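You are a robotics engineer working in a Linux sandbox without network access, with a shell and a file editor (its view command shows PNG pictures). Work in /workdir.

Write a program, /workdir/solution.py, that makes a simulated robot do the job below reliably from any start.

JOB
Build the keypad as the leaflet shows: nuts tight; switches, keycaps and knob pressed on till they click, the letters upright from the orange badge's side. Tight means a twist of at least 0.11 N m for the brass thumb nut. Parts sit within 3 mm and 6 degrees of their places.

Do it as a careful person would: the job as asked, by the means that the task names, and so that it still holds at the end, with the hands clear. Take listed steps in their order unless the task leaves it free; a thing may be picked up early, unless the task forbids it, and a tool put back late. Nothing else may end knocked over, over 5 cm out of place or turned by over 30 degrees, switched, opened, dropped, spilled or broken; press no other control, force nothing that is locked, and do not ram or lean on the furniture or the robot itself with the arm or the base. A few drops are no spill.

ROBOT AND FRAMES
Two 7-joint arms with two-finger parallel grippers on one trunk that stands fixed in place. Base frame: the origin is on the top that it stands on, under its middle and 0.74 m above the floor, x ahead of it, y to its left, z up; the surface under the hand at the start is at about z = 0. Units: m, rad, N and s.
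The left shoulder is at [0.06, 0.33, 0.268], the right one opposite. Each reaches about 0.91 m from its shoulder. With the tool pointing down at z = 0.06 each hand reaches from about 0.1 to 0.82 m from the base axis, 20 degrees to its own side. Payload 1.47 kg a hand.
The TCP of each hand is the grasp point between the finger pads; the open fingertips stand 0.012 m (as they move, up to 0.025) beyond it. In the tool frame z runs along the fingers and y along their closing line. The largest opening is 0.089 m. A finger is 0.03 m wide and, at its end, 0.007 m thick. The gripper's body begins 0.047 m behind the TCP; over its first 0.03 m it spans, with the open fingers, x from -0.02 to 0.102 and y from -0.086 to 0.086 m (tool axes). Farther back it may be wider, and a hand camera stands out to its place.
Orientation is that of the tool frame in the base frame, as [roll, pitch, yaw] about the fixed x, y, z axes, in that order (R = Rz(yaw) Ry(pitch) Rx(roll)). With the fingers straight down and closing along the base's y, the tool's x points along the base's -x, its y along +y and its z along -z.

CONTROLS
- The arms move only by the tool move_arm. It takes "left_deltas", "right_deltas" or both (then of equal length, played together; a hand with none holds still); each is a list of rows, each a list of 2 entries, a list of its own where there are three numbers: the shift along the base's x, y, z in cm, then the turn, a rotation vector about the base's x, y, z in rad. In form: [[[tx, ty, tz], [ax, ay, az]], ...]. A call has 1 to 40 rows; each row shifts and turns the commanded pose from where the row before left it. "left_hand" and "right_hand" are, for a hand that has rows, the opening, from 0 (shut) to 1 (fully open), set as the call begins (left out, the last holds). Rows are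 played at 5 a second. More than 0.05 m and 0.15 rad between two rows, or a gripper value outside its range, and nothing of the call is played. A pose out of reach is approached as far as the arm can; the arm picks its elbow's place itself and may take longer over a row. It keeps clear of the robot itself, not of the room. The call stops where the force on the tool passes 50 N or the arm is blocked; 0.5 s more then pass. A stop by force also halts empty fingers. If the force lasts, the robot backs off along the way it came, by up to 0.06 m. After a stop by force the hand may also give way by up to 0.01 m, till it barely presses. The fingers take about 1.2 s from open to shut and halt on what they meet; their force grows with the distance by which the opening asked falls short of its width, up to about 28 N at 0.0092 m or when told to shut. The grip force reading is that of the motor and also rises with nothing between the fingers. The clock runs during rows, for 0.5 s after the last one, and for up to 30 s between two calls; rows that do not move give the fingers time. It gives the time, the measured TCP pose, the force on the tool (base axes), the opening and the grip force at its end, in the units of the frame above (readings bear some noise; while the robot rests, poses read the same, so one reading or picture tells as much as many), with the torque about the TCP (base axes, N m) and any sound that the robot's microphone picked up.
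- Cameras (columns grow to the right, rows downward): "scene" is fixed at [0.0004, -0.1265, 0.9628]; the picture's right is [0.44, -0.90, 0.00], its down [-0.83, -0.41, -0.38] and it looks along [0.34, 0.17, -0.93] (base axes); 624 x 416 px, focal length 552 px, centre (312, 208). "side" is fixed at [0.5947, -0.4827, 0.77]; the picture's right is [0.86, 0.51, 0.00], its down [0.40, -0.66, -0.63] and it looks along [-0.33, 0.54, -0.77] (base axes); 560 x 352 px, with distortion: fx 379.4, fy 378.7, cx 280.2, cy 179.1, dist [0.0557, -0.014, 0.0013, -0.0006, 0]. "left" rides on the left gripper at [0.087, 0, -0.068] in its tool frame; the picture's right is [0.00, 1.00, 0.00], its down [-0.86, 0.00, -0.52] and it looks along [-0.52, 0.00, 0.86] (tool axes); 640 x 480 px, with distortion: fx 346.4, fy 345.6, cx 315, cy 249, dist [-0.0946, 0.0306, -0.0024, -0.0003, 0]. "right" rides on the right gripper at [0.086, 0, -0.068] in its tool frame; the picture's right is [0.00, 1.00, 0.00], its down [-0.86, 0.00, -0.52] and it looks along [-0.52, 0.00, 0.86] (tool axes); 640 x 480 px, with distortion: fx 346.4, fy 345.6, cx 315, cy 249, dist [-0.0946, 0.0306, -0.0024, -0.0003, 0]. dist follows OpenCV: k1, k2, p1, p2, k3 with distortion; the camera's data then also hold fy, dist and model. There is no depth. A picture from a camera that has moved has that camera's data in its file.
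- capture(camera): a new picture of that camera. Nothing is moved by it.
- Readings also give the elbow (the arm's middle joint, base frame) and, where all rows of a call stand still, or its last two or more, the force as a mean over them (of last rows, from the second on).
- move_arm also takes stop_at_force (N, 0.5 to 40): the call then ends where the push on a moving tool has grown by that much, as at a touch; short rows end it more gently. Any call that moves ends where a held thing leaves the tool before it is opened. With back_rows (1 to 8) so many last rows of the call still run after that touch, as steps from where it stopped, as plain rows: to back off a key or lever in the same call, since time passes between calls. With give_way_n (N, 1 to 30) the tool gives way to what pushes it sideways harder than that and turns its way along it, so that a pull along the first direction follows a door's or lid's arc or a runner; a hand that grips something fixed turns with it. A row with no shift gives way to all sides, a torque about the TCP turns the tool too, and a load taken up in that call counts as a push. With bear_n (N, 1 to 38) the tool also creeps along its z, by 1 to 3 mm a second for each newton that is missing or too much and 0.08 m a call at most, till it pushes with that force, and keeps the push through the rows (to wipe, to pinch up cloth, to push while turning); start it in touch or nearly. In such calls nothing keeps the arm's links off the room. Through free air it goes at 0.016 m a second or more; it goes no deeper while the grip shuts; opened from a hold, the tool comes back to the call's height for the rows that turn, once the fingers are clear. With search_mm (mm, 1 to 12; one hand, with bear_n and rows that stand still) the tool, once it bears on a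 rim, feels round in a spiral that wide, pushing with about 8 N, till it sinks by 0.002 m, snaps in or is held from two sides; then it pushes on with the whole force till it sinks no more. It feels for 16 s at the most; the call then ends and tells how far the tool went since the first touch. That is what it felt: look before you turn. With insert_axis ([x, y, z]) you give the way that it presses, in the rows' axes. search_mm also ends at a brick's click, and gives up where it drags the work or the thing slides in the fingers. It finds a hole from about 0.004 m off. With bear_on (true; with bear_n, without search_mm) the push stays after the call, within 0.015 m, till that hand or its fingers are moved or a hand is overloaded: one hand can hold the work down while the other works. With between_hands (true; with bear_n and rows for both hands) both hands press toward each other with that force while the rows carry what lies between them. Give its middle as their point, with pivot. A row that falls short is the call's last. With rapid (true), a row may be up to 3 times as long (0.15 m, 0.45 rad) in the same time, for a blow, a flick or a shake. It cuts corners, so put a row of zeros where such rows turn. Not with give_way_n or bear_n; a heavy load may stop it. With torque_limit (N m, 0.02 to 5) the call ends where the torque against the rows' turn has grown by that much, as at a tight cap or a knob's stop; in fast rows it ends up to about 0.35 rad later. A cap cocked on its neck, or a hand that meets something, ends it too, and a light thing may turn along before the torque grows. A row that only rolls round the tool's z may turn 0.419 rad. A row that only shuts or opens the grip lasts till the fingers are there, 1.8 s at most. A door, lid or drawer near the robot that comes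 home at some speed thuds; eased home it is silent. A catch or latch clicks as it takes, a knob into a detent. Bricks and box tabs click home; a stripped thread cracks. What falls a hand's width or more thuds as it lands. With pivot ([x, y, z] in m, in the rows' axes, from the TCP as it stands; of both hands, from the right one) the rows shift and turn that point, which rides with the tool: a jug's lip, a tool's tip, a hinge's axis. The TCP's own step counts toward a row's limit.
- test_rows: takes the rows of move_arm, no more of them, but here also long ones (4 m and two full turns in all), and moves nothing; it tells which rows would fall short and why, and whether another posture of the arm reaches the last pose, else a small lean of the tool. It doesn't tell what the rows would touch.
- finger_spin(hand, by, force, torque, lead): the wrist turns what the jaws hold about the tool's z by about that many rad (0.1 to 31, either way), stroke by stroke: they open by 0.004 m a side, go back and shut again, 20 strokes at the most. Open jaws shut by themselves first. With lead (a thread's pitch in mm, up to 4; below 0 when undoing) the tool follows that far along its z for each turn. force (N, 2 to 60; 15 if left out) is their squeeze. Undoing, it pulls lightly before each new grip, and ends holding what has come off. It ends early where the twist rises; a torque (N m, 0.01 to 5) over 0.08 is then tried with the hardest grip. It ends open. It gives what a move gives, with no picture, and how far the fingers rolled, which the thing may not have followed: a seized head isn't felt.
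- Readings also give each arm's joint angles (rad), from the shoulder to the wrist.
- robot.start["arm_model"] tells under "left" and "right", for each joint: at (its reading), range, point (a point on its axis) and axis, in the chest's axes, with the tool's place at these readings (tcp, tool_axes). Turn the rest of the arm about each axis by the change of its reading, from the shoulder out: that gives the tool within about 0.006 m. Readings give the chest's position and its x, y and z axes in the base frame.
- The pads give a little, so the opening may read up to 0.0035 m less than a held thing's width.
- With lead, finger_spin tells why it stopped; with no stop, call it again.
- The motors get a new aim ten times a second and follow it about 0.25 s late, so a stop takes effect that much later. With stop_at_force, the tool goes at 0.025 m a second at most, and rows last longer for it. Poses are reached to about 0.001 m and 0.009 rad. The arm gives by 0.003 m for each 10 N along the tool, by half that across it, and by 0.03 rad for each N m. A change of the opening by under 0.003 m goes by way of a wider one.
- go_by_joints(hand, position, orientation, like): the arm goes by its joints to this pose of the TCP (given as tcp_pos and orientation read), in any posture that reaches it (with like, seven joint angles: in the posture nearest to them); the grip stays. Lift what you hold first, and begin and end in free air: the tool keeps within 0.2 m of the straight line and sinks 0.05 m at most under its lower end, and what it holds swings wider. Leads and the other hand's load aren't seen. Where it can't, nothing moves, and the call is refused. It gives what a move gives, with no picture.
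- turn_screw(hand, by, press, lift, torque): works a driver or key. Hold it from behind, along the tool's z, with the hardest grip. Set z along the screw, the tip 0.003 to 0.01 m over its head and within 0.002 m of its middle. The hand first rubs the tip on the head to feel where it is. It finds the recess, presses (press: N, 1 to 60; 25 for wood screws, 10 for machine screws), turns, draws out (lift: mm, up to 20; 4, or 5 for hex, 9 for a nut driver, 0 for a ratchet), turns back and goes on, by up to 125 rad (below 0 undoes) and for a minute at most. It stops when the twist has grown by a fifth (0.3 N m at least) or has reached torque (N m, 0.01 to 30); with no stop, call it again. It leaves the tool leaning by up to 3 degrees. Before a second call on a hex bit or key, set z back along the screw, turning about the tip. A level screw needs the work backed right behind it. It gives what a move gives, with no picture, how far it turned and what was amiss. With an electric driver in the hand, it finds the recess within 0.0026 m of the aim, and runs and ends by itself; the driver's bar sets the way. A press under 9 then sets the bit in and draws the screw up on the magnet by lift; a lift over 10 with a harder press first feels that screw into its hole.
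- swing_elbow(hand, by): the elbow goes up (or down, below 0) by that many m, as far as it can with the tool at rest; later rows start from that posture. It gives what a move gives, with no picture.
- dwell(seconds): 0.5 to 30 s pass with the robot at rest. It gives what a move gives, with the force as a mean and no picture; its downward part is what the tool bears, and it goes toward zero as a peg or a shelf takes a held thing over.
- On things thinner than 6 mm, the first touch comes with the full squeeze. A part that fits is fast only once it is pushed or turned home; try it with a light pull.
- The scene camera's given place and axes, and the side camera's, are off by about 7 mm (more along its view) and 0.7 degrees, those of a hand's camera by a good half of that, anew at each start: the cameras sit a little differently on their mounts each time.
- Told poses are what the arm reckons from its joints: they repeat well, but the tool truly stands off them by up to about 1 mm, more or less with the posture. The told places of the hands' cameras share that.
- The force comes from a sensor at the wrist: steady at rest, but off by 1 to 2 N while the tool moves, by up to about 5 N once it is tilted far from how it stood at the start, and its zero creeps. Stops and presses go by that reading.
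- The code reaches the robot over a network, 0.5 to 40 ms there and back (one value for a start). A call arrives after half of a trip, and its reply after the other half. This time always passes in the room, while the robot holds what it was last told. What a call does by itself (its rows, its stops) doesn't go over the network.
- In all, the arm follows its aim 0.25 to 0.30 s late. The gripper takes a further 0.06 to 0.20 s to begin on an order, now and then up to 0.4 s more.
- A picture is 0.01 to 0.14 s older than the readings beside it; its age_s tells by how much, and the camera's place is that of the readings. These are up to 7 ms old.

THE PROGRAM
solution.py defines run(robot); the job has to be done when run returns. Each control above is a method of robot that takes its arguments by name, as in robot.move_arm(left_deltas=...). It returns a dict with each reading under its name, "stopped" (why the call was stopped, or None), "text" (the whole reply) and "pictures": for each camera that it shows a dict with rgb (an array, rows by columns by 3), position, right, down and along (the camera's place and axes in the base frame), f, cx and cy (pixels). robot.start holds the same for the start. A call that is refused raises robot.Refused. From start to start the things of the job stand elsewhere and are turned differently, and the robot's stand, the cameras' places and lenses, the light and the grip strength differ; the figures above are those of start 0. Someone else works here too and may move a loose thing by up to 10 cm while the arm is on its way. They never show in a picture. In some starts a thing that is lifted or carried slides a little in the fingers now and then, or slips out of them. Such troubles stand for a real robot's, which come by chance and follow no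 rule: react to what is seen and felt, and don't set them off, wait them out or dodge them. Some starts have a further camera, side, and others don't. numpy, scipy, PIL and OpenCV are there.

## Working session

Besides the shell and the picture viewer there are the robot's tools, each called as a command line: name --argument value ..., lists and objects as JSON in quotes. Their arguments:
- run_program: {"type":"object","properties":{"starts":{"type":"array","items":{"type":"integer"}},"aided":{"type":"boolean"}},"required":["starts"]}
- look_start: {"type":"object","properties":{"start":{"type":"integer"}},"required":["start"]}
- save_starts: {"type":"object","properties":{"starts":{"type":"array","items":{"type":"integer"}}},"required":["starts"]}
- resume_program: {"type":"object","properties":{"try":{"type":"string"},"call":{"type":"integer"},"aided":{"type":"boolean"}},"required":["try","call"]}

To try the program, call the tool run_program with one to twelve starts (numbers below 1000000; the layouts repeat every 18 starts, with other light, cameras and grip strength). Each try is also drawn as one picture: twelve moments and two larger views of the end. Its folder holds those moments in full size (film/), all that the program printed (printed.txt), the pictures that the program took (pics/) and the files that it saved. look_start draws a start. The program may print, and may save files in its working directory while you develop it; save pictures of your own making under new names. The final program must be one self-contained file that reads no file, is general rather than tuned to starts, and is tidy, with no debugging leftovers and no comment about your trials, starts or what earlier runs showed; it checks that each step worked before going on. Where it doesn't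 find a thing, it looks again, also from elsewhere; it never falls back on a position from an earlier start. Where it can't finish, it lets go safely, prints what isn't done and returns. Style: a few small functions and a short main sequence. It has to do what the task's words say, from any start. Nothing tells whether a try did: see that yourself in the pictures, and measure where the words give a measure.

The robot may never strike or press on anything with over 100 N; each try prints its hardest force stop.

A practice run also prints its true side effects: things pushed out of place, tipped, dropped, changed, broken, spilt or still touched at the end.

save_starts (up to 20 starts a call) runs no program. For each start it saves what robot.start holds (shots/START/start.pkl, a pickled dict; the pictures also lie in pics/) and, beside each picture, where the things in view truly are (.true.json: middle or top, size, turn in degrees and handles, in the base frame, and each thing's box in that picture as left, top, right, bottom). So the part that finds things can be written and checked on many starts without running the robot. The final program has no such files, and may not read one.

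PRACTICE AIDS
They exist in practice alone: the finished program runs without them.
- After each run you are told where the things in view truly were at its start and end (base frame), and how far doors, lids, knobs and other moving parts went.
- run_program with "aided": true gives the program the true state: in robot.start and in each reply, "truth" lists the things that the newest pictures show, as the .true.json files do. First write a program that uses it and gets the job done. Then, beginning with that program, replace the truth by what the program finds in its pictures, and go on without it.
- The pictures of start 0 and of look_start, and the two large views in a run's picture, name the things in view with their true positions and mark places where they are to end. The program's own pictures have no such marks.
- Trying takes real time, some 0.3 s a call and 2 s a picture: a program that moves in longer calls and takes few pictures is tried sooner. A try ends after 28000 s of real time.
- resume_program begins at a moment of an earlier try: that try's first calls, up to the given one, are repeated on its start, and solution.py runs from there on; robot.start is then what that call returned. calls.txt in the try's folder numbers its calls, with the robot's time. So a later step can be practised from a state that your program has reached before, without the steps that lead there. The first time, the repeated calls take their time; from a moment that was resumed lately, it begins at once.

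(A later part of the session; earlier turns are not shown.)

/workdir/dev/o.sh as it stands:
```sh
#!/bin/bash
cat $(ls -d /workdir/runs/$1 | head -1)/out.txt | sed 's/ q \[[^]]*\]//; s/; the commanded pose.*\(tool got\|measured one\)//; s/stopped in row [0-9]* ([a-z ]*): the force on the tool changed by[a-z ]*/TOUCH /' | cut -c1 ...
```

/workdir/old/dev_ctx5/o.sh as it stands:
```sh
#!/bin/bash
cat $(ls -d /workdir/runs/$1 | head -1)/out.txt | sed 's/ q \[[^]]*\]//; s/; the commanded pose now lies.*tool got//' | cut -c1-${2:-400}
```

View /workdir/runs/019_start4/film.png

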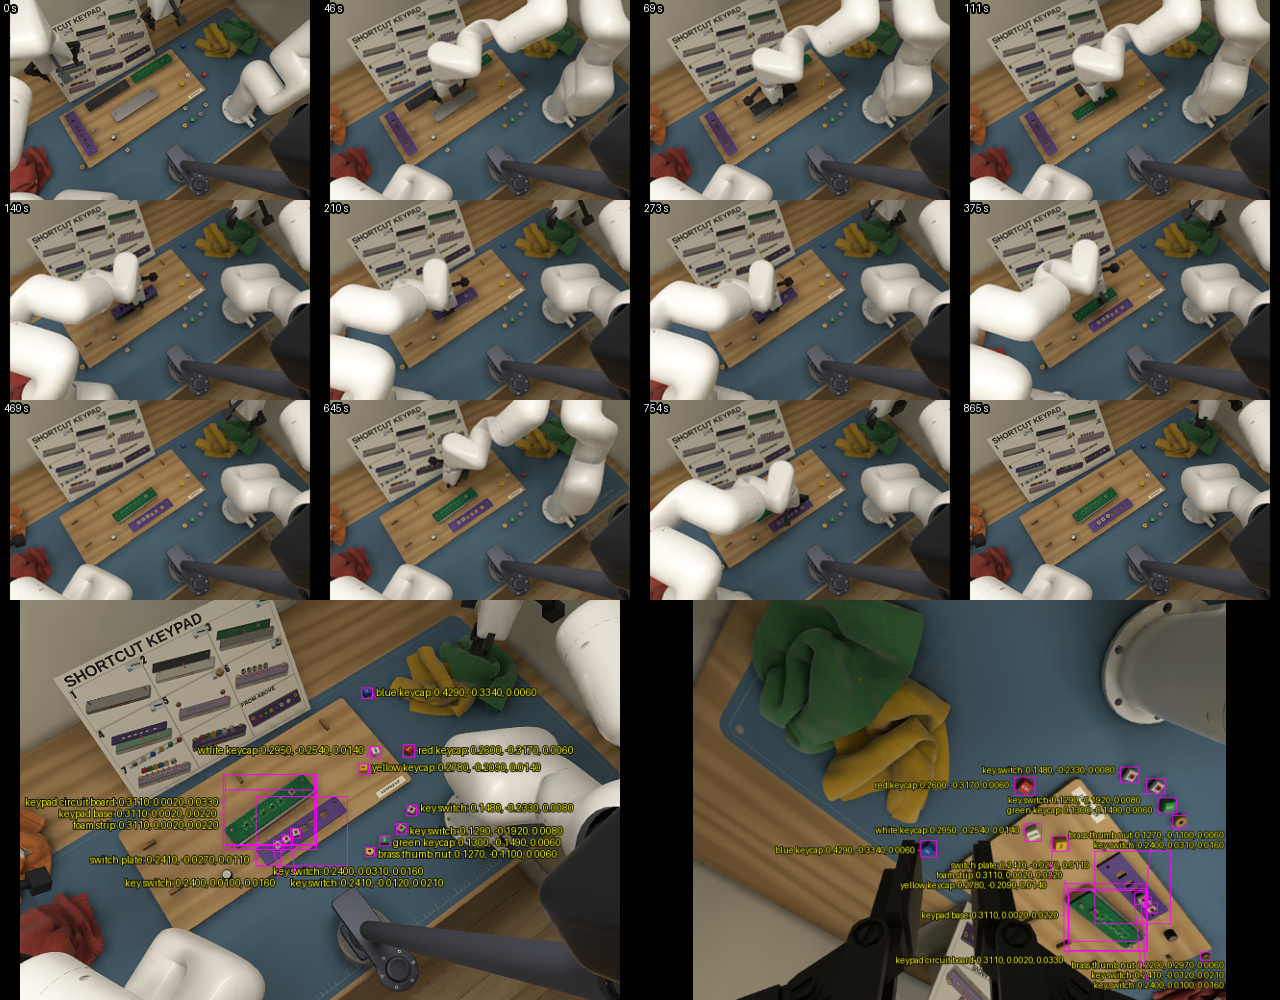

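```bash
cd /workdir; dev/o.sh 019_start4 260 | sed -n '151,215p'; dev/o.sh 019_start4 200 | grep -v '^    #' | tail -n +95 | grep -v "^  " | head -40; tail -1 runs/019_start4/out.txt
```

```text
    #149 mo l [314.8  36.   55.3] y90 l-1 _hand=0.242 F[-0.2  0.3  0.2] Tz 0.01 w 21.5 t 217/352/19  
    #150 mo l [315.1  36.  105.8] y90 l-1 force=18 F[-0.1  0.2 -0.4] Tz 0.01 w 21.5 t 220/354/19  
    #151 mo l [315.1  36.  105.7] y90 l-1 _hand=1.0 F[-0.2  0.1 -0.2] Tz 0.01 w 88.8 t 222/356/19  
  confirm switch pic 42 share 0.83 moved [ 0.2  0.3 -0.2] [-0.1  0.9 -0.4] ERR [-0.4  0.3 -0.4] dy -0.3 true tilt 0
== STEP switch call 152 t 358
    #153 go l [269.6 439.8 269.7] y-180 l0  F[-0.4  0.  -0.4] Tz 0.01 w 88.8 t 224/361/19  
    #154 go r [ 188.8 -127.1   51.3] y90 l0  F[0.6 0.5 0.3] Tz -0.02 w 88.8 t 227/363/19  
    #156 go r [ 207.9 -174.6   50.6] y-30 l0  F[ 0.4  0.  -0.2] Tz -0.01 w 88.8 t 232/371/20  
  inspect switch pic 44 share 0.88 col 0.78 [ 183.9 -157.4   -0.2] yaw 75.6 tilt 0.0 ERR [-0.1 -0.4 -0.3] dy -0.4 true tilt 0
    #158 go r [ 269.7 -440.5  270.1] y-90 l0  F[ 0.5 -0.4  0.1] Tz -0.03 w 88.8 t 236/376/20  
    #159 go l [ 180.5 -156.4   79.3] y-194 l-0  F[-0.5 -0.1  0.1] Tz 0.0 w 88.8 t 238/379/21  
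 GRASP switch left hold [ 3.5  0.  29.8] w 14
  follow switch pic 45 share 0.90 moved [1.4 0.  0. ] [ 0.  -0.  -0.3] ERR [ 0.3  0.9 -0.3] dy -0.7 true tilt 0
    #161 mo l [ 180.7 -155.6   49.5] y-194 l0 _hand=0.242 F[-0.2 -0.1  0. ] Tz 0.02 w 21.5 t 240/382/21  
    #162 mo l [ 180.9 -155.1   31.1] y-194 l0 force=4 F[-0.3  0.3 -0.1] Tz 0.02 w 21.5 t 242/386/21 TOUCH 
  follow switch pic 46 share 0.72 moved [-0.1  0.4  0.1] [0.  0.  0.4] ERR [-0.2  0.9 -0.3] dy -0.2 true tilt 0
    #164 mo l [ 181.  -155.4   31.4] y-194 l0 _hand=0.028 F[-0.3  0.3 -0.1] Tz 0.01 w 14.5 t 243/389/21  
    #165 mo l [ 180.7 -155.    81.7] y-194 l0 force=18 F[-0.5  0.  -0.2] Tz 0.01 w 14.5 t 246/392/21  
    #166 go l [314.6  20.2 105.9] y-270 l-0  F[-0.1  0.6 -0.1] Tz 0.01 w 14.5 t 249/397/21  
  bring switch pic 47 share 0.77 moved [ 0.   0.  -0.1] [ 0.1 -0.   0. ] ERR [-0.4  1.1 -0.6] dy 0.4 true tilt 0
  bring base pic 47 share 0.87 moved [0.7 0.1 0.1] [ 0.   0.  -0.3] ERR [-0.6 -0.1 -0.6] dy -0.2 true tilt 0
    #168 mo l [314.3  19.  105.9] y90 l0  F[-0.1  0.4  0.1] Tz 0.01 w 14.5 t 250/400/21  
    #169 mo l [314.6  18.5  66.2] y90 l0  F[0.  0.1 0. ] Tz 0.02 w 14.5 t 252/403/21  
    #170 mo l [314.8  19.   65.9] y90 l-0  F[-0.2 -0.1  0.1] Tz 0.01 w 14.5 t 254/405/21  
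    #171 mo l [314.7  19.1  59.5] y90 l-0 force=3 F[-0.4  0.4 -0.4] Tz 0.01 w 14.5 t 256/410/21 TOUCH 
    #172 mo l [308.7  21.9  57.2] y-268 l0 ear_n=12 ch_mm=4 F[ 1.4 -4.2  5.5] Tz -0.05 w 14.5 t 273/505/21  ['the left tool went since the first touch: [-0.0063, 0.0029, -0.0009]']
    #173 mo l [308.7  21.9  56.9] y-268 l0 force=16 F[-0.4  0.4  0.8] Tz 0.01 w 14.5 t 277/520/21 TOUCH 
    #174 mo l [308.7  21.2  64.4] y-268 l0 force=5 F[ 0.  -0.2 -1.4] Tz 0.01 w 14.5 t 279/529/21  
 FASTEN press_on gap 9.6 -> 8.1 False
    #175 mo l [308.8  22.2 115. ] y-268 l0 force=18 F[-0.2  0.2 -1.2] Tz 0.01 w 14.5 t 281/535/21  
    #176 go l [315.2  18.7 106.7] y90 l-0  F[-0.4  0.5 -0.6] Tz 0.01 w 14.5 t 282/537/21  
  bring switch pic 48 share 0.81 moved [-0.   0.   0.1] [-0.   0.5 -0.1] ERR [ 0.2  0.6 -0.6] dy -0.2 true tilt 1
  bring base pic 48 share 0.30 moved [-0.6 -1.  -0. ] [ 0.  -0.   0.8] ERR [ 2.4 -1.4 -0.7] dy -2.4 true tilt 0
Trying again: the base no longer lies as it did.
    #178 go l [239.4  -6.3  89.2] y90 l-0  F[ 0.3  0.4 -1.2] Tz 0.01 w 14.5 t 284/541/22  
    #179 mo l [239.6  -6.4  59. ] y90 l-0  F[-0.3  0.8 -1. ] Tz 0.02 w 14.5 t 285/543/22  
    #180 mo l [240.3  -7.   40.5] y90 l-0 force=3 F[-0.2  0.2  0.6] Tz 0.02 w 14.5 t 287/549/22 TOUCH 
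    #181 mo l [240.3  -7.   40.4] y90 l-0 _hand=0.242 F[-0.3 -0.1  0.3] Tz 0.01 w 21.5 t 289/552/22  
    #182 mo l [239.9  -6.3  90.7] y90 l-0 force=18 F[-0.3  0.4  0. ] Tz 0.01 w 21.5 t 291/555/22  
    #183 mo l [240.   -6.4  90.7] y90 l-0 _hand=1.0 F[-0.3  0.4  0. ] Tz 0.01 w 88.8 t 293/556/22  
    #184 go l [321.4  -4.8 136.9] y-210 l0  F[-0.4  0.2 -0.1] Tz 0.0 w 88.8 t 295/557/22  
    #186 go l [307.2  -3.4 136.7] y30 l-0  F[-0.2  0.5  0.1] Tz 0.01 w 88.8 t 298/562/22  
  inspect base pic 50 share 0.59 col -0.36 [304.    2.8   2.2] yaw -87.1 tilt 17.9 ERR [-2.9  1.  -7.1] dy -0.1 true tilt 0
 SHIFT base [304.    2.8   2.2] yaw -87.1 tilt 17.9
    #188 go l [239.6  14.7  67.1] y90 l-0  F[-0.2  0.   0. ] Tz 0.01 w 88.8 t 303/570/25  
    #190 go l [219.  -22.8  67. ] y-150 l0  F[-0.1  0.6  0. ] Tz 0.01 w 88.8 t 306/575/25  
  inspect switch pic 52 share 0.82 col 0.63 [240.2 -10.4   9.7] yaw 89.7 tilt 0.0 ERR [ 0.2  0.6 -0.4] dy -0.3 true tilt 0
    #192 go l [238.8 -10.9  87.7] y-180 l-5  F[-0.1  0.3 -0.1] Tz 0.02 w 88.8 t 309/579/26  
 GRASP switch left hold [ 5.7  0.  27.3] w 14
  follow switch pic 53 share 0.86 moved [-0.4  0.2  0. ] [ 0.  -0.   0.2] ERR [-0.   0.2 -0.4] dy -0.2 true tilt 0
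    #194 mo l [238.9 -10.6  57.2] y-180 l-5 _hand=0.242 F[-0.4  0.7  0. ] Tz 0.03 w 22.1 t 310/582/26  
    #195 mo l [237.7 -11.4  45.4] y-180 l-5 force=4 F[0.  0.8 0.8] Tz 0.03 w 22.1 t 312/585/26 TOUCH 
Trying again: the fingers met something on their way to the switch.
    #196 mo l [239.  -11.   95.5] y-180 l-5 force=18 F[-0.2  0.8  0.1] Tz 0.01 w 22.1 t 314/587/26  
    #197 mo l [238.7 -10.9  95.2] y-180 l-5 _hand=1.0 F[-0.3  0.7 -0.1] Tz 0.02 w 88.8 t 316/589/26  
    #198 go l [310.2  11.3 130.6] y-90 l-0  F[-0.3  0.2  0. ] Tz 0.02 w 88.8 t 319/591/26  
    #200 go l [315.7  -1.3 130. ] y-210 l-0  F[-0.6  0.9  0.1] Tz 0.02 w 88.8 t 322/596/26  
  inspect base pic 55 share 0.69 col -0.44 [310.9   2.5   2.8] yaw -87.2 tilt 0.3 ERR [-0.   0.6 -5.9] dy -0.2 true tilt 0
 SHIFT base [310.9   2.5   2.8] yaw -87.2 tilt 0.3
    #202 go l [214.8 -11.3  67.7] y-180 l0  F[0.  0.7 0. ] Tz 0.02 w 88.8 t 326/603/28  
    #204 go l [261.3   2.1  67.9] y30 l0  F[-0.3  0.9  0.3] Tz 0.01 w 88.8 t 330/608/29  
  inspect switch pic 57 share 0.84 col 0.62 [240.2 -10.4   9.6] yaw 89.9 tilt 0.0 ERR [ 0.2  0.6 -0.5] dy -0.1 true tilt 0
    #206 go l [238.5 -10.4  87. ] y-0 l5  F[0.2 0.8 0.2] Tz 0.03 w 88.8 t 332/612/30  
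 GRASP switch left hold [-5.7 -0.  27.3] w 14
  follow switch pic 58 share 0.81 moved [-0.2  0.2 -0. ] [-0.  -0.   0.1] ERR [ 0.   0.5 -0.5] dy 0.1 true tilt 0
 GRASP switch left hold [-0.7  0.  27.3] w 14
Trying again: the fingers met something on their way to the switch.
 SHIFT base [311.    0.5   3. ] yaw -87.5 tilt 0.2
 GRASP switch left hold [-5.7  0.  27.3] w 14
 SHIFT base [308.5   1.8   3.5] yaw -87.2 tilt 6.2
 GRASP switch left hold [-0.7 -0.  27.3] w 14
 SHIFT base [308.8   1.1   3.9] yaw -87.1 tilt 5.9
 GRASP switch right hold [-4.3  0.  27.3] w 14
Trying again: the switch met something on its way down.
 SHIFT base [310.8   1.3   2.7] yaw -87.4 tilt 0.3
 GRASP switch left hold [-5.7 -0.  27.3] w 14
 SHIFT base [311.1   1.2   2.7] yaw -87.4 tilt 0.3
 GRASP switch right hold [-0.7 -0.  27.3] w 14
 SHIFT base [311.    0.8   2.7] yaw -87.2 tilt 0.2
 GRASP switch right hold [-4.3  0.  27.3] w 14
 SHIFT base [311.1   1.1   3.4] yaw -87.3 tilt 0.0
 GRASP switch right hold [ 5.7 -0.  27.3] w 14
Trying again: the switch met something on its way down.
Trying again: the switch met something on its way down.
 SHIFT base [311.1   0.9   3.3] yaw -87.2 tilt 0.2
 GRASP switch left hold [-6.   0.  27.2] w 14
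Trying again: the fingers met something on their way to the switch.
 SHIFT base [311.    2.2   2.7] yaw -87.2 tilt 0.3
 GRASP switch right hold [ 7.5 -0.  26.9] w 14
Trying again: the fingers met something on their way to the switch.
 SHIFT base [311.1   1.2   3.3] yaw -87.3 tilt 0.5
 GRASP switch left hold [-8.8 -0.  27.2] w 14
Trying again: the fingers met something on their way to the switch.
 SHIFT base [310.9   2.5   3.2] yaw -87.1 tilt 0.1
 GRASP switch left hold [-0.3 -0.  27.3] w 14
Trying again: the fingers met something on their way to the switch.
 SHIFT base [308.9   2.4   2.5] yaw -87.2 tilt 6.4
 GRASP switch right hold [ 6.  -0.  27.2] w 14
Trying again: the fingers met something on their way to the switch.
Stopped: the switch could not be fitted. Not done: switch, switch, switch, red, green, yellow, blue, white, knob
END calls 514 t 1405 cpu 83 MB 229
END calls 514 t 1405 cpu 83 MB 229
```

```bash
cd /workdir; ls; wc -l dev/*.py; cat dev/mk.sh; cat dev/o.sh; mkdir -p old; cp -r dev old/dev_ctx6
```

```text
__pycache__
dev
old
pics
runs
shots
solution.py
start0
tmp
   30 dev/e1.py
   15 dev/fake.py
    7 dev/lab.py
   43 dev/load.py
    3 dev/nonut.py
  267 dev/p1_geometry.py
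  192 dev/p2_view.py
   57 dev/p3_room.py
  199 dev/p4_find.py
  243 dev/p5_arm.py
   98 dev/p6_grasp.py
  302 dev/p7_job.py
   77 dev/spy.py
   21 dev/t.py
   12 dev/t2.py
   20 dev/tri.py
 1586 total
#!/bin/bash
cd /workdir; cat dev/p[0-9]_*.py > solution.py; for f in "$@"; do cat dev/$f.py >> solution.py; done; python3 -m py_compile solution.py; wc -l solution.py
#!/bin/bash
cat $(ls -d /workdir/runs/$1 | head -1)/out.txt | sed 's/ q \[[^]]*\]//; s/; the commanded pose.*\(tool got\|measured one\)//; s/stopped in row [0-9]* ([a-z ]*): the force on the tool changed by[a-z ]*/TOUCH /' | cut -c1-${2:-400}
```

```bash
cd /workdir; cat dev/p1_geometry.py dev/p2_view.py
```

```text
"""Builds the shortcut keypad: foam, circuit board, plate, nuts, switches, keycaps and knob."""
import re
from functools import cached_property, lru_cache

import cv2
import numpy as np
from numpy.linalg import inv, norm
from scipy.spatial import ConvexHull
from scipy.spatial.transform import Rotation

MM, DEG = 0.001, np.pi / 180
X, Y, Z = np.eye(3)


class Trouble(Exception):
    """A step did not work out."""


# ------------------------------------------------------------------ poses (most take whole stacks)

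def pose(at=(0, 0, 0), turn=(0, 0, 0)):
    """A 4x4 pose from a place and a rotation vector."""
    at, turn = np.broadcast_arrays(np.asarray(at, float), np.asarray(turn, float))
    T = np.zeros(at.shape[:-1] + (4, 4))
    T[..., :3, :3] = Rotation.from_rotvec(turn.reshape(-1, 3).copy()).as_matrix().reshape(at.shape + (3,))
    T[..., :3, 3], T[..., 3, 3] = at, 1
    return T


def along(axis, length):
    return pose(np.multiply.outer(length, axis))


def about(axis, angle):
    return pose(turn=np.multiply.outer(angle, axis))


def with_axes(at, axes):
    return pose(at, Rotation.from_matrix(np.transpose(axes)).as_rotvec())


def apply(T, points):
    moved = np.atleast_2d(points) @ np.swapaxes(T[..., :3, :3], -1, -2) + T[..., None, :3, 3]
    return moved if np.ndim(points) > 1 else moved[..., 0, :]


def turn_between(A, B):
    return Rotation.from_matrix(B[..., :3, :3] @ np.swapaxes(A[..., :3, :3], -1, -2)).as_rotvec()


def tilt(T):
    return np.arccos(np.clip(T[..., 2, 2], -1, 1))


def level(T):
    """The same pose with its z axis set plumb."""
    return pose(T[..., :3, 3]) @ about(Z, np.arctan2(T[..., 1, 0] - T[..., 0, 1], T[..., 0, 0] + T[..., 1, 1]))


def unit(v):
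    return v / np.maximum(norm(v, axis=-1, keepdims=True), 1e-12)


def grid(*axes):
    return np.stack(np.meshgrid(*axes, indexing='ij'), -1).reshape(-1, len(axes))


def turns(count):
    return np.arange(count) * 2 * np.pi / count


DOWN = about(Y, np.pi)


# ------------------------------------------------------------------ shapes (given in mm)

def ring(z, w, d=None, corner=0.0, at=(0, 0)):
    """A rounded rectangle w by d at height z; a circle if d is None."""
    if d is None:
        xy = w / 2 * 1.004 * np.c_[np.cos(turns(24)), np.sin(turns(24))]
    else:
        xy = np.array([(sx * (w / 2 - corner + corner * np.cos(a)), sy * (d / 2 - corner + corner * np.sin(a)))
                       for sx in (-1, 1) for sy in (-1, 1) for a in np.linspace(0, np.pi / 2, 4)])
    return np.c_[xy + at, np.full(len(xy), z)] * MM


class Solid:
    """A convex body of one paint: the hull of some points."""

    def __init__(self, paint, *points):
        hull = ConvexHull(np.unique(np.vstack(points).round(7), axis=0))
        self.paint, self.corners = paint, hull.points[hull.vertices]
        self.middle, self.half = (hull.max_bound + hull.min_bound) / 2, (hull.max_bound - hull.min_bound) / 2
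        self.faces, self.normals = hull.points[hull.simplices], hull.equations[:, :3]
        self.planes = np.unique(hull.equations.round(6), axis=0)
        f, k = np.nonzero(hull.neighbors > np.arange(len(hull.simplices))[:, None])
        sides = np.stack([self.normals[f], self.normals[hull.neighbors[f, k]]], 1)
        ends = np.stack([self.faces[f, (k + 1) % 3], self.faces[f, (k + 2) % 3]], 1)
        bend = (sides[:, 0] * sides[:, 1]).sum(1)
        self.sides, self.ends, self.sharp = sides[bend < 0.9999], ends[bend < 0.9999], bend[bend < 0.9999] < 0.8

    def edges(self, eye):
        """Points and directions along the outline and the creases that face the eye."""
        step = np.clip(self.half.max() / 11, 0.5 * MM, 3 * MM)
        facing = np.einsum('ijk,ik->ij', self.sides, eye - self.ends[:, 0]) > 0
        ends = self.ends[(facing.sum(1) == 1) | (facing.all(1) & self.sharp)]
        run = ends[:, 1] - ends[:, 0]
        length = norm(run, axis=1)
        total = np.cumsum(length)
        marks = np.arange(step / 2, length.sum(), step)
        i = np.searchsorted(total, marks).clip(max=len(total) - 1)
        return np.c_[ends[i, 1] - run[i] * ((total[i] - marks) / length[i])[:, None], unit(run[i])]

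    def surface(self, step):
        """Points all over the faces, about a step apart, and their normals."""
        a, sides = self.faces[:, 0], self.faces[:, 1:] - self.faces[:, :1]
        total = np.cumsum(norm(np.cross(sides[:, 0], sides[:, 1]), axis=1) / 2) / step ** 2
        marks = np.arange(0.5, total[-1])
        i, uv = np.searchsorted(total, marks), np.outer(marks, [0.7549, 0.5698]) % 1
        uv = np.where(uv.sum(1, keepdims=True) > 1, 1 - uv, uv)
        return a[i] + np.einsum('ij,ijk->ik', uv, sides[i]), self.normals[i]

    @cached_property
    def skin(self):
        return np.vstack([self.corners, self.surface(self.half.max() / 5)[0]])

    def distance(self, points, within):
        """At least how far the points lie outside the body; worked out closely only within that reach."""
        out = np.abs(points - self.middle) - self.half
        out = norm(np.maximum(out, 0), axis=-1) + np.minimum(out.max(-1), 0)
        near = out < within
        out[near] = np.maximum(out[near], (points[near] @ self.planes[:, :3].T + self.planes[:, 3]).max(-1))
        return out

    def hides(self, eye, points, margin):
        """Which points lie behind or inside the body, grown by the margin."""
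        n, c = self.planes[:, :3], self.planes[:, 3] - margin
        start = eye @ n.T + c
        rate = points @ n.T + c - start
        t = -start / np.where(np.abs(rate) < 1e-12, 1e-12, rate)
        return np.where(rate < 0, t, 0).max(-1) < np.minimum(np.where(rate >= 0, t, 1).min(-1), 1)


class Shape:
    """Solids that move as one."""

    def __init__(self, *solids):
        self.solids, self.bodies = solids, [solid for solid in solids if solid.paint != 'hole']
        self.skin = np.vstack([solid.skin for solid in self.bodies])
        self.hull = Solid(None, *(solid.corners for solid in solids))
        self.middle, self.half = self.hull.middle, self.hull.half

    def joined(self, other, T):
        return Shape(*self.solids, *(Solid(solid.paint, apply(T, solid.corners)) for solid in other.solids))

    def hides(self, eye, points, margin):
        hidden = self.hull.hides(eye, points, margin)
        if hidden.any():
            hidden[hidden] = np.any([solid.hides(eye, points[hidden], margin) for solid in self.bodies], 0)
        return hidden

    @lru_cache(None)
    def speckles(self, count):
        """About so many points on the outer faces, with their normals, by paint. Upright steel only mirrors."""
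        step, found = np.sqrt(sum(ConvexHull(solid.corners).area for solid in self.bodies) / count), {}
        for solid in self.bodies:
            points, normals = solid.surface(step)
            gaps = [other.distance(points + out * normals, MM) for other in self.solids for out in (0.03 * MM, 1.2 * MM)]
            shown = (np.min(gaps, 0) > 0) & ((solid.paint != 'steel') | (np.abs(normals[:, 2]) > 0.9))
            found.setdefault(solid.paint, []).extend(np.c_[points, normals][shown])
        return {paint: np.float32(rows) for paint, rows in found.items() if rows}


class Thing:
    """Something in the room, and where it was last seen."""

    def __init__(self, kind, T, shape=None):
        self.kind, self.pose, self.shape = kind, T, shape or SHAPES[kind]

    @property
    def centre(self):
        return apply(self.pose, self.shape.middle)


def prism(paint, z0, z1, *outline, **where):
    return Solid(paint, ring(z0, *outline, **where), ring(z1, *outline, **where))


def mark(paint, z, *outline, **where):
    """A hole or an inlay in a face at height z."""
    return prism(paint, z - 0.04, z + 0.04, *outline, **where)


def strip(paint, thickness, *fittings):
    return Shape(prism(paint, 0, thickness, 196, 42, 3), *(mark('hole', thickness, 5.5, at=at) for at in STUDS), *fittings)


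def keycap(paint):
    return Shape(Solid(paint, ring(0, 18, 18, 1.3), ring(8.5, 17.5, 17.5, 1.6), ring(12, 15.2, 15.2, 1.7)),
                 mark('hole', 0, 5.8, 5.8))


def finger_plate(y0, y1, y1_behind, width, z0, z1, corner):
    pad = ring(y0, width, z0 - z1, corner, at=(0, (z0 + z1) / 2))[:, [0, 2, 1]]
    back = pad.copy()
    back[:, 1] = np.interp(pad[:, 2] / MM, [z1, z0], [y1_behind, y1]) * MM
    return Solid('robot', pad, back)


# A thing's origin is in the middle of its underside; x is the reading direction and y points away from the badge.
STUDS, KEYS, SHAFT = [(-87, 7), (87, 7)], [(-58 + 21 * i, 0) for i in range(5)], (55, 0)
CAPS = ['red', 'green', 'yellow', 'blue', 'white']
SHAPES = {
    'base': Shape(prism('steel', 0, 10.8, 199.6, 51.4, 4),
                  *(Solid('steel', ring(11, 4.8, at=at), ring(25.5, 4.8, at=at), ring(26.6, 3, at=at)) for at in STUDS)),
    'foam': strip('foam', 3),
    'circuit': strip('green', 1.6, prism('steel', 1.6, 5.8, 12, 12, at=SHAFT), prism('steel', 5.8, 19, 6, at=SHAFT)),
    'plate': strip('purple', 5, *(mark('hole', 5, 14, 14, at=at) for at in KEYS), mark('hole', 5, 14.7, 14.7, at=SHAFT)),
    'nut': Shape(prism('brass', 0, 3, 12.5), Solid('brass', ring(3, 17.7), ring(9.8, 17.7), ring(10.6, 16)),
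                 mark('hole', 10.6, 5.6), mark('hole', 0, 5.6)),
    'switch': Shape(prism('black', 0, 4.5, 13.7, 13.7), prism('black', 4.5, 4.8, 14.7, 14.7),
                    Solid('white', ring(4.8, 14.7, 14.7, 1), ring(9.9, 13.8, 13.8, 1), ring(10.7, 12.4, 12.4, 1)),
                    prism('red', 10.7, 11.2, 6.3, 6.3), prism('red', 11.2, 15.8, 3.6, 3.6, 1.5)),
    'knob': Shape(Solid('black', ring(0, 19.5), ring(14.3, 19.5), ring(15.8, 17.4)), mark('steel', 15.8, 16.2),
                  mark('hole', 0, 6.5)),
    **{colour: keycap(colour) for colour in CAPS},
    'board': Shape(prism('wood', 0, 8, 560, 250, 8), *(prism('wood', 8, 17, 6, 26, at=(x, 88)) for x in (-125, -15, 95, 205)),
                   *(prism('wood', 8, 17, 26, 6, at=(-238, y)) for y in (-45, 65))),
    'leaflet': Shape(Solid('paper', ring(0, 422, 200, at=(0, 97)), ring(262, 422, 3, at=(0, 149)))),
    # The robot's camera stand and the columns of its arms, in the base frame.
    'trunk': Shape(prism('robot', 0, 45, 102), prism('robot', 45, 92, 72), prism('robot', 90, 106, 190, 58, 6, at=(-22, 0)),
                   Solid('robot', ring(100, 36, at=(-2, 0)), ring(700, 36, at=(-150, 0))),
                   *(prism('robot', 0, top, w, at=(60, y)) for y in (-330, 330) for top, w in ((12, 127), (330, 96)))),
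}

# A finger's origin is in the middle of its pad's end, with y pointing outward.
FINGER = Shape(finger_plate(0, 2, 2, 28, -1, -37.1, 0.6), finger_plate(2, 6.7, 8.35, 32.6, 0, -38, 3),
               finger_plate(5, 13.85, 13.95, 16.9, -11.1, -45, 0.3),
               Solid('robot', *[ring(x, 11.9, at=(10.95, -45.4))[:, [2, 0, 1]] for x in (-13.8, 13.8)]))
LINKAGE = Shape(Solid('robot', MM * np.array([(x, y, z) for x in (-15, 15) for y, z in
                                              ((3, -44), (18, -45), (42, -58), (42, -85), (-12, -85))])))
OPEN = 88.9 * MM


def tip_reach(width):
    """How far the fingertips stand beyond the TCP at this opening."""
    return -31.9 * MM + np.sqrt((56.3 * MM) ** 2 - (width / 2 - 8.6 * MM) ** 2)


def finger_poses(width):
    return about(Z, turns(2)) @ pose([0, width / 2, tip_reach(width)])


def balls(points, radius):
    return np.concatenate([points, np.broadcast_to(radius, points.shape[:-1])[..., None]], -1)


@lru_cache(300)
def hand_balls(width):
    """Balls (x, y, z, radius) in the tool frame that cover the hand, with a margin where it is bulky."""
    finger = np.vstack([grid(np.linspace(-14, 14, 7), [0, 7], [-4, -9, -15, -22, -30]), grid(np.linspace(-14, 14, 7), [1, 6.7], [0]),
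                        grid([-16.3, 16.3], [2, 7], [-2, -6, -12, -20, -30]), grid([-8, 0, 8], [14], [-11, -16, -22, -30])]) * MM
    side = width / MM * 0.35 + 40
    body = [balls(grid([0], [-side, side], [-62, -85]), 21), balls(grid([0], [8 - side, side - 8], [-48]), 19),
            balls(grid([0], [-22, 22], [-78, -105, -130]), 39), balls(grid([-40], [-12, 12], [-100]), 25),
            balls(np.array([(90, 0, -80), (88, 0, -95), (60, 0, -115)]), 25), balls(grid([0], [0], [-165, -205, -240]), 53)]
    return np.vstack([balls(apply(finger_poses(width), finger).reshape(-1, 3), 0), np.vstack(body) * MM])


# ---------------------------------------------------------------- pictures

# Each paint's log brightness, warmth and greenness, and how far these may be off.
PAINTS = {
    'mat': [(4.55, -0.38, 0.075), (0.7, 0.15, 0.06)], 'wood': [(4.85, 0.61, 0.1), (0.7, 0.16, 0.06)],
    'red': [(4.35, 1.15, -0.4), (1, 0.65, 0.3)], 'green': [(4.35, -0.2, 0.68), (0.9, 0.5, 0.45)],
    'yellow': [(4.55, 1.65, 0.6), (0.9, 0.7, 0.35)], 'blue': [(4.4, -0.95, -0.01), (0.9, 0.45, 0.1)],
    'white': [(5.3, 0.13, 0.045), (0.85, 0.22, 0.07)], 'black': [(3.3, 0.1, 0.07), (0.8, 0.9, 0.15)],
    'brass': [(4.7, 0.95, 0.28), (1.2, 0.55, 0.13)], 'steel': [(5.2, 0.13, 0.045), (1, 0.22, 0.07)],
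    'foam': [(4.1, 0.08, 0.03), (0.45, 0.2, 0.07)], 'purple': [(4.8, -0.22, -0.35), (0.8, 0.3, 0.2)],
    'orange': [(4.7, 1.4, 0.1), (1.2, 0.6, 0.22)], 'mustard': [(4.3, 1.45, 0.55), (1.3, 0.8, 0.38)],
    'paper': [(5.2, 0.15, 0.05), (0.9, 0.3, 0.1)],
}


def sample(image, uv, how=cv2.INTER_LINEAR):
    """The image's values at pixel places of any shape."""
    flat = np.asarray(uv, np.float32).reshape(-1, 2)
    block = np.resize(flat, (len(flat) // 512 + 1, 512, 2))
    values = cv2.remap(image, block, None, how, borderMode=cv2.BORDER_REPLICATE)
    return values.reshape(-1, *image.shape[2:])[:len(flat)].reshape(*np.shape(uv)[:-1], *image.shape[2:])


def even_tones(rgb):
    """Log brightness, warmth and greenness, with the light evened out by way of the mat and the wood in view."""
    tones = np.log(rgb + 6) @ np.float32([[1 / 3, 1, -0.5], [1 / 3, 0, 1], [1 / 3, -1, -0.5]])
    off = tones[::4, ::4] - np.float32([PAINTS[paint][0] for paint in ('mat', 'wood')])[:, None, None]
    cast = np.zeros(3)
    for gate in ((1, 0.25, 0.08), (1, 0.15, 0.06), (1.3, 0.14, 0.05)):
        weight = np.exp(-(np.square(np.square((off - cast) / gate))).sum(3, keepdims=True)) + 1e-9
        cast = (off * weight).sum((0, 1, 2)) / weight.sum()
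    light = np.concatenate([off * weight, weight], 3).sum(0)
    light = cv2.GaussianBlur(light, (0, 0), 3) + 0.05 * cv2.GaussianBlur(light, (0, 0), 12) + 0.005 * light.mean((0, 1))
    return tones - cv2.resize(np.float32(light[..., :3] / light[..., 3:]), rgb.shape[1::-1])


class View:
    """A hand camera's picture, with the pose of the tool that carried the camera."""

    def __init__(self, picture, tool, mount, width):
        self.rgb = picture['rgb'].astype(np.float32)
        self.focal = np.array([picture['f'], picture.get('fy', picture['f'])])
        self.centre = np.array([picture['cx'], picture['cy']])
        self.dist = np.array(picture.get('dist', np.zeros(5)))
        self.camera = tool @ mount
        self.eye = self.camera[:3, 3]
        self.fingers = [Thing('finger', tool @ F, shape) for F in finger_poses(width) for shape in (FINGER, LINKAGE)]
        self.unexplained, self.maps = None, {}

    @cached_property
    def likeness(self):
        """For each paint, how well each pixel matches it, from 0 to 100."""
        tones = cv2.split(even_tones(self.rgb))
        misses = {paint: sum(cv2.pow((tone - middle) / half, 6) for tone, middle, half in zip(tones, *box))
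                  for paint, box in PAINTS.items()}
        misses['brass'] = np.where(self.rgb[..., 0] > 242, np.minimum(misses['brass'], 0.6), misses['brass'])  # glare
        return {paint: np.int8(100 / (1 + miss)) for paint, miss in misses.items()}

    def explain(self, things):
        """From now on, what these things and the fingers account for is no evidence of anything else."""
        masks = {}
        for thing in self.fingers + things:
            for solid in thing.shape.bodies:
                points = apply(thing.pose, solid.skin)
                uv = self.project(points[(points - self.eye) @ self.camera[:3, 2] > 0.02])
                if solid.paint != 'wood' and self.shows(uv, -40).any():
                    mask = masks.setdefault(solid.paint, np.zeros(self.rgb.shape[:2], np.uint8))
                    cv2.fillConvexPoly(mask, cv2.convexHull(uv.round().astype(np.int32)), 1)
        self.unexplained, self.maps = np.ones(self.rgb.shape[:2], bool), {}
        self.unexplained[[0, -1]] = self.unexplained[:, [0, -1]] = False
        for paint, mask in masks.items():
            theirs = True if paint in ('robot', 'paper') else self.likeness[paint] > 15
            self.unexplained &= ~(theirs & (cv2.dilate(mask, np.ones((7, 7))) > 0))

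    def pixels(self, points):
        """The flat index of the pixel where each point shows; of one on the border, if it lies outside."""
        u, v = np.moveaxis(self.project(points) + 0.5, -1, 0).astype(np.int32)
        height, width = self.rgb.shape[:2]
        return v.clip(0, height - 1) * width + u.clip(0, width - 1)

    def evidence(self, paint, pixels):
        """How much these pixels speak for the paint (up to 1) or against it (down to -1)."""
        if paint not in self.maps:
            match = self.likeness[paint] / np.float32(100)
            ground = np.maximum(self.likeness['mat'], self.likeness['wood'] * (paint != 'wood')) / np.float32(100)
            self.maps[paint] = np.int8(100 * self.unexplained * (match * (1 - 0.7 * ground) - (1 - match) * (0.4 + 0.6 * ground)))
        return self.maps[paint].take(pixels) / np.float32(100)

    def project(self, points):
        q = (points - self.eye.astype(points.dtype)) @ self.camera[:3, :3].astype(points.dtype)
        x, y = (np.clip(q[..., k] / np.maximum(q[..., 2], 1e-3), -1.6, 1.6) for k in (0, 1))
        k1, k2, p1, p2, k3 = self.dist.tolist()
        r2 = x * x + y * y
        gain = 1 + r2 * (k1 + r2 * (k2 + r2 * k3))
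        return np.stack([x * gain + 2 * p1 * x * y + p2 * (r2 + 2 * x * x),
                         y * gain + p1 * (r2 + 2 * y * y) + 2 * p2 * x * y], -1) * self.focal + self.centre

    def shows(self, uv, border=5):
        return ((uv > border) & (uv < np.array(self.rgb.shape[1::-1]) - 1 - border)).all(-1)

    def edge_points(self, shape, T, blockers=()):
        """The shape's visible edge points in its own frame, with their pixels and normals there."""
        eye = apply(inv(T), self.eye)
        found = np.vstack([solid.edges(eye) for solid in shape.solids])
        found = found[self.shows(self.project(apply(T, found[:, :3])))]
        found = found[~shape.hides(eye, found[:, :3], -0.02 * MM)]
        for thing in blockers:
            local = inv(thing.pose)
            found = found[~thing.shape.hides(apply(local, self.eye), apply(local @ T, found[:, :3]), 0.7 * MM)]
        uv = self.project(apply(T, found[:, :3]))
        run = unit(self.project(apply(T, found[:, :3] + 0.1 * MM * found[:, 3:])) - uv)
        return found[:, :3], uv, np.c_[run[:, 1], -run[:, 0]]

    def nearest_edges(self, uv, normal, radius):
        """The shift along each normal to the picture's edge there, and how clear that edge is, from 0 to 1."""
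        steps = np.arange(-radius - 1, radius + 1.1, 0.5)
        line = uv[:, None] + steps[:, None] * normal[:, None]
        across = np.c_[-normal[:, 1], normal[:, 0]][:, None]
        profile = sum(sample(self.rgb, line + k * across, cv2.INTER_CUBIC) for k in (-1, 0, 1)) / 3
        slope = norm(profile[:, 2:] - profile[:, :-2], axis=2) / np.sqrt(profile.mean((1, 2)) / 80 + 0.1)[:, None]
        shift, height = best_peak(slope, np.sqrt(slope) * np.exp(-(steps[1:-1] / radius) ** 2))
        return shift, np.clip(height / 12, 0, 1) ** 2

    def finger_edges(self, finger, uv, normal, radius):
        """The same for the outline of a finger, where the picture steps from dark to bright."""
        mask = np.zeros(self.rgb.shape[:2], np.float32)
        for solid in FINGER.solids:
            cv2.fillConvexPoly(mask, cv2.convexHull(self.project(apply(finger, solid.corners)).round().astype(np.int32)), 1)
        outward = np.trunc(1.1 * (sample(mask, uv - 2.5 * normal) - sample(mask, uv + 2.5 * normal)))
        steps = np.arange(-radius - 3, radius + 3.1, 0.5)
        grey = sample(self.rgb, uv[:, None] + steps[:, None] * (outward[:, None] * normal)[:, None], cv2.INTER_CUBIC).mean(2)
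        inside, outside, rise = grey[:, :-12], grey[:, 12:], grey[:, 7:-5] - grey[:, 5:-7]
        shift, height = best_peak(rise, rise / (inside + 20) * (outside > 1.5 * inside + 8))
        return outward * shift, 1.0 * (height > 5)


def best_peak(curves, merit):
    """For curves sampled each half pixel about a middle: the place and height of the peak with the most merit."""
    before, peak, after = curves[:, :-2], curves[:, 1:-1], curves[:, 2:]
    merit = merit[:, 1:-1] * (peak >= before) * (peak > after)
    best = np.arange(len(curves)), merit.argmax(1)
    fraction = 0.5 * (before - after)[best] / np.minimum((before - 2 * peak + after)[best], -1e-6)
    return (best[1] - merit.shape[1] // 2 + np.clip(fraction, -1, 1)) / 2, peak[best] * (merit[best] > 0)


def edge_rates(view, frame, points, uv, normal):
    """How far the edge points shift along their normals for a small motion of the frame on which they ride."""
    rate = np.stack([((view.project(apply(frame, points + 1e-5 * e)) - uv) * normal).sum(1) / 1e-5 for e in (X, Y, Z)], 1)
    return np.c_[rate, np.cross(points, rate)]


def robust_step(rows, radius, slack, moved):
    """The motion that best explains rows of (rates, shifts, weights), held back by the slack about the first guess,
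    and the share of the edges that agree with it."""
    J, shift, weight = (np.concatenate(column) for column in zip(*rows))
    stiffness, step = 1 / np.square(slack), np.zeros(6)
    for scale in (1.0, 0.6, 0.4, 0.3, 0.25, 0.25):
        w = weight / (1 + ((shift - J @ step) / (scale * radius)) ** 2) ** 2 / (0.5 * radius) ** 2
        step = np.linalg.solve(J.T @ (J * w[:, None]) + np.diag(stiffness), J.T @ (w * shift) - stiffness * moved)
    return step, np.sum(weight * (np.abs(shift - J @ step) < 0.9)) / max(len(shift), 40)


def fit_edges(views, shape, T, slack, blockers=(), radii=(7, 5, 4, 3, 2, 2)):
    """Refines a pose on the pictures' edges. Gives it and the share of its edges that were found."""
    moved, share = np.zeros(6), 0.0
    for radius in radii:
        rows = []
        for view in views:
            points, uv, normal = view.edge_points(shape, T, [*view.fingers, *blockers])
            rows.append((edge_rates(view, T, points, uv, normal), *view.nearest_edges(uv, normal, radius)))
        change, share = robust_step(rows, radius, slack, moved)
        T, moved = T @ pose(change[:3], change[3:]), moved + change
    return T, share


def fit_mount(shots, mount):
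    """Finds where the camera truly sits on the hand, from its fingers in shots of (picture, opening).
    Gives the mount and the share of the fingers' edges that were found."""
    moved, share = np.zeros(6), 0.0
    for radius in (30, 24, 18, 12, 8, 5, 3, 2, 2, 2):
        rows = []
        for picture, width in shots:
            view = View(picture, pose(), mount, width)
            for finger in finger_poses(width):
                points, uv, normal = view.edge_points(FINGER, finger)
                rates = -edge_rates(view, mount, apply(inv(mount) @ finger, points), uv, normal)
                rows.append((rates, *view.finger_edges(finger, uv, normal, radius)))
        change, share = robust_step(rows, radius, [4 * MM] * 3 + [0.005] * 3, moved)
        mount, moved = mount @ pose(change[:3], change[3:]), moved + change
    return mount, share
```

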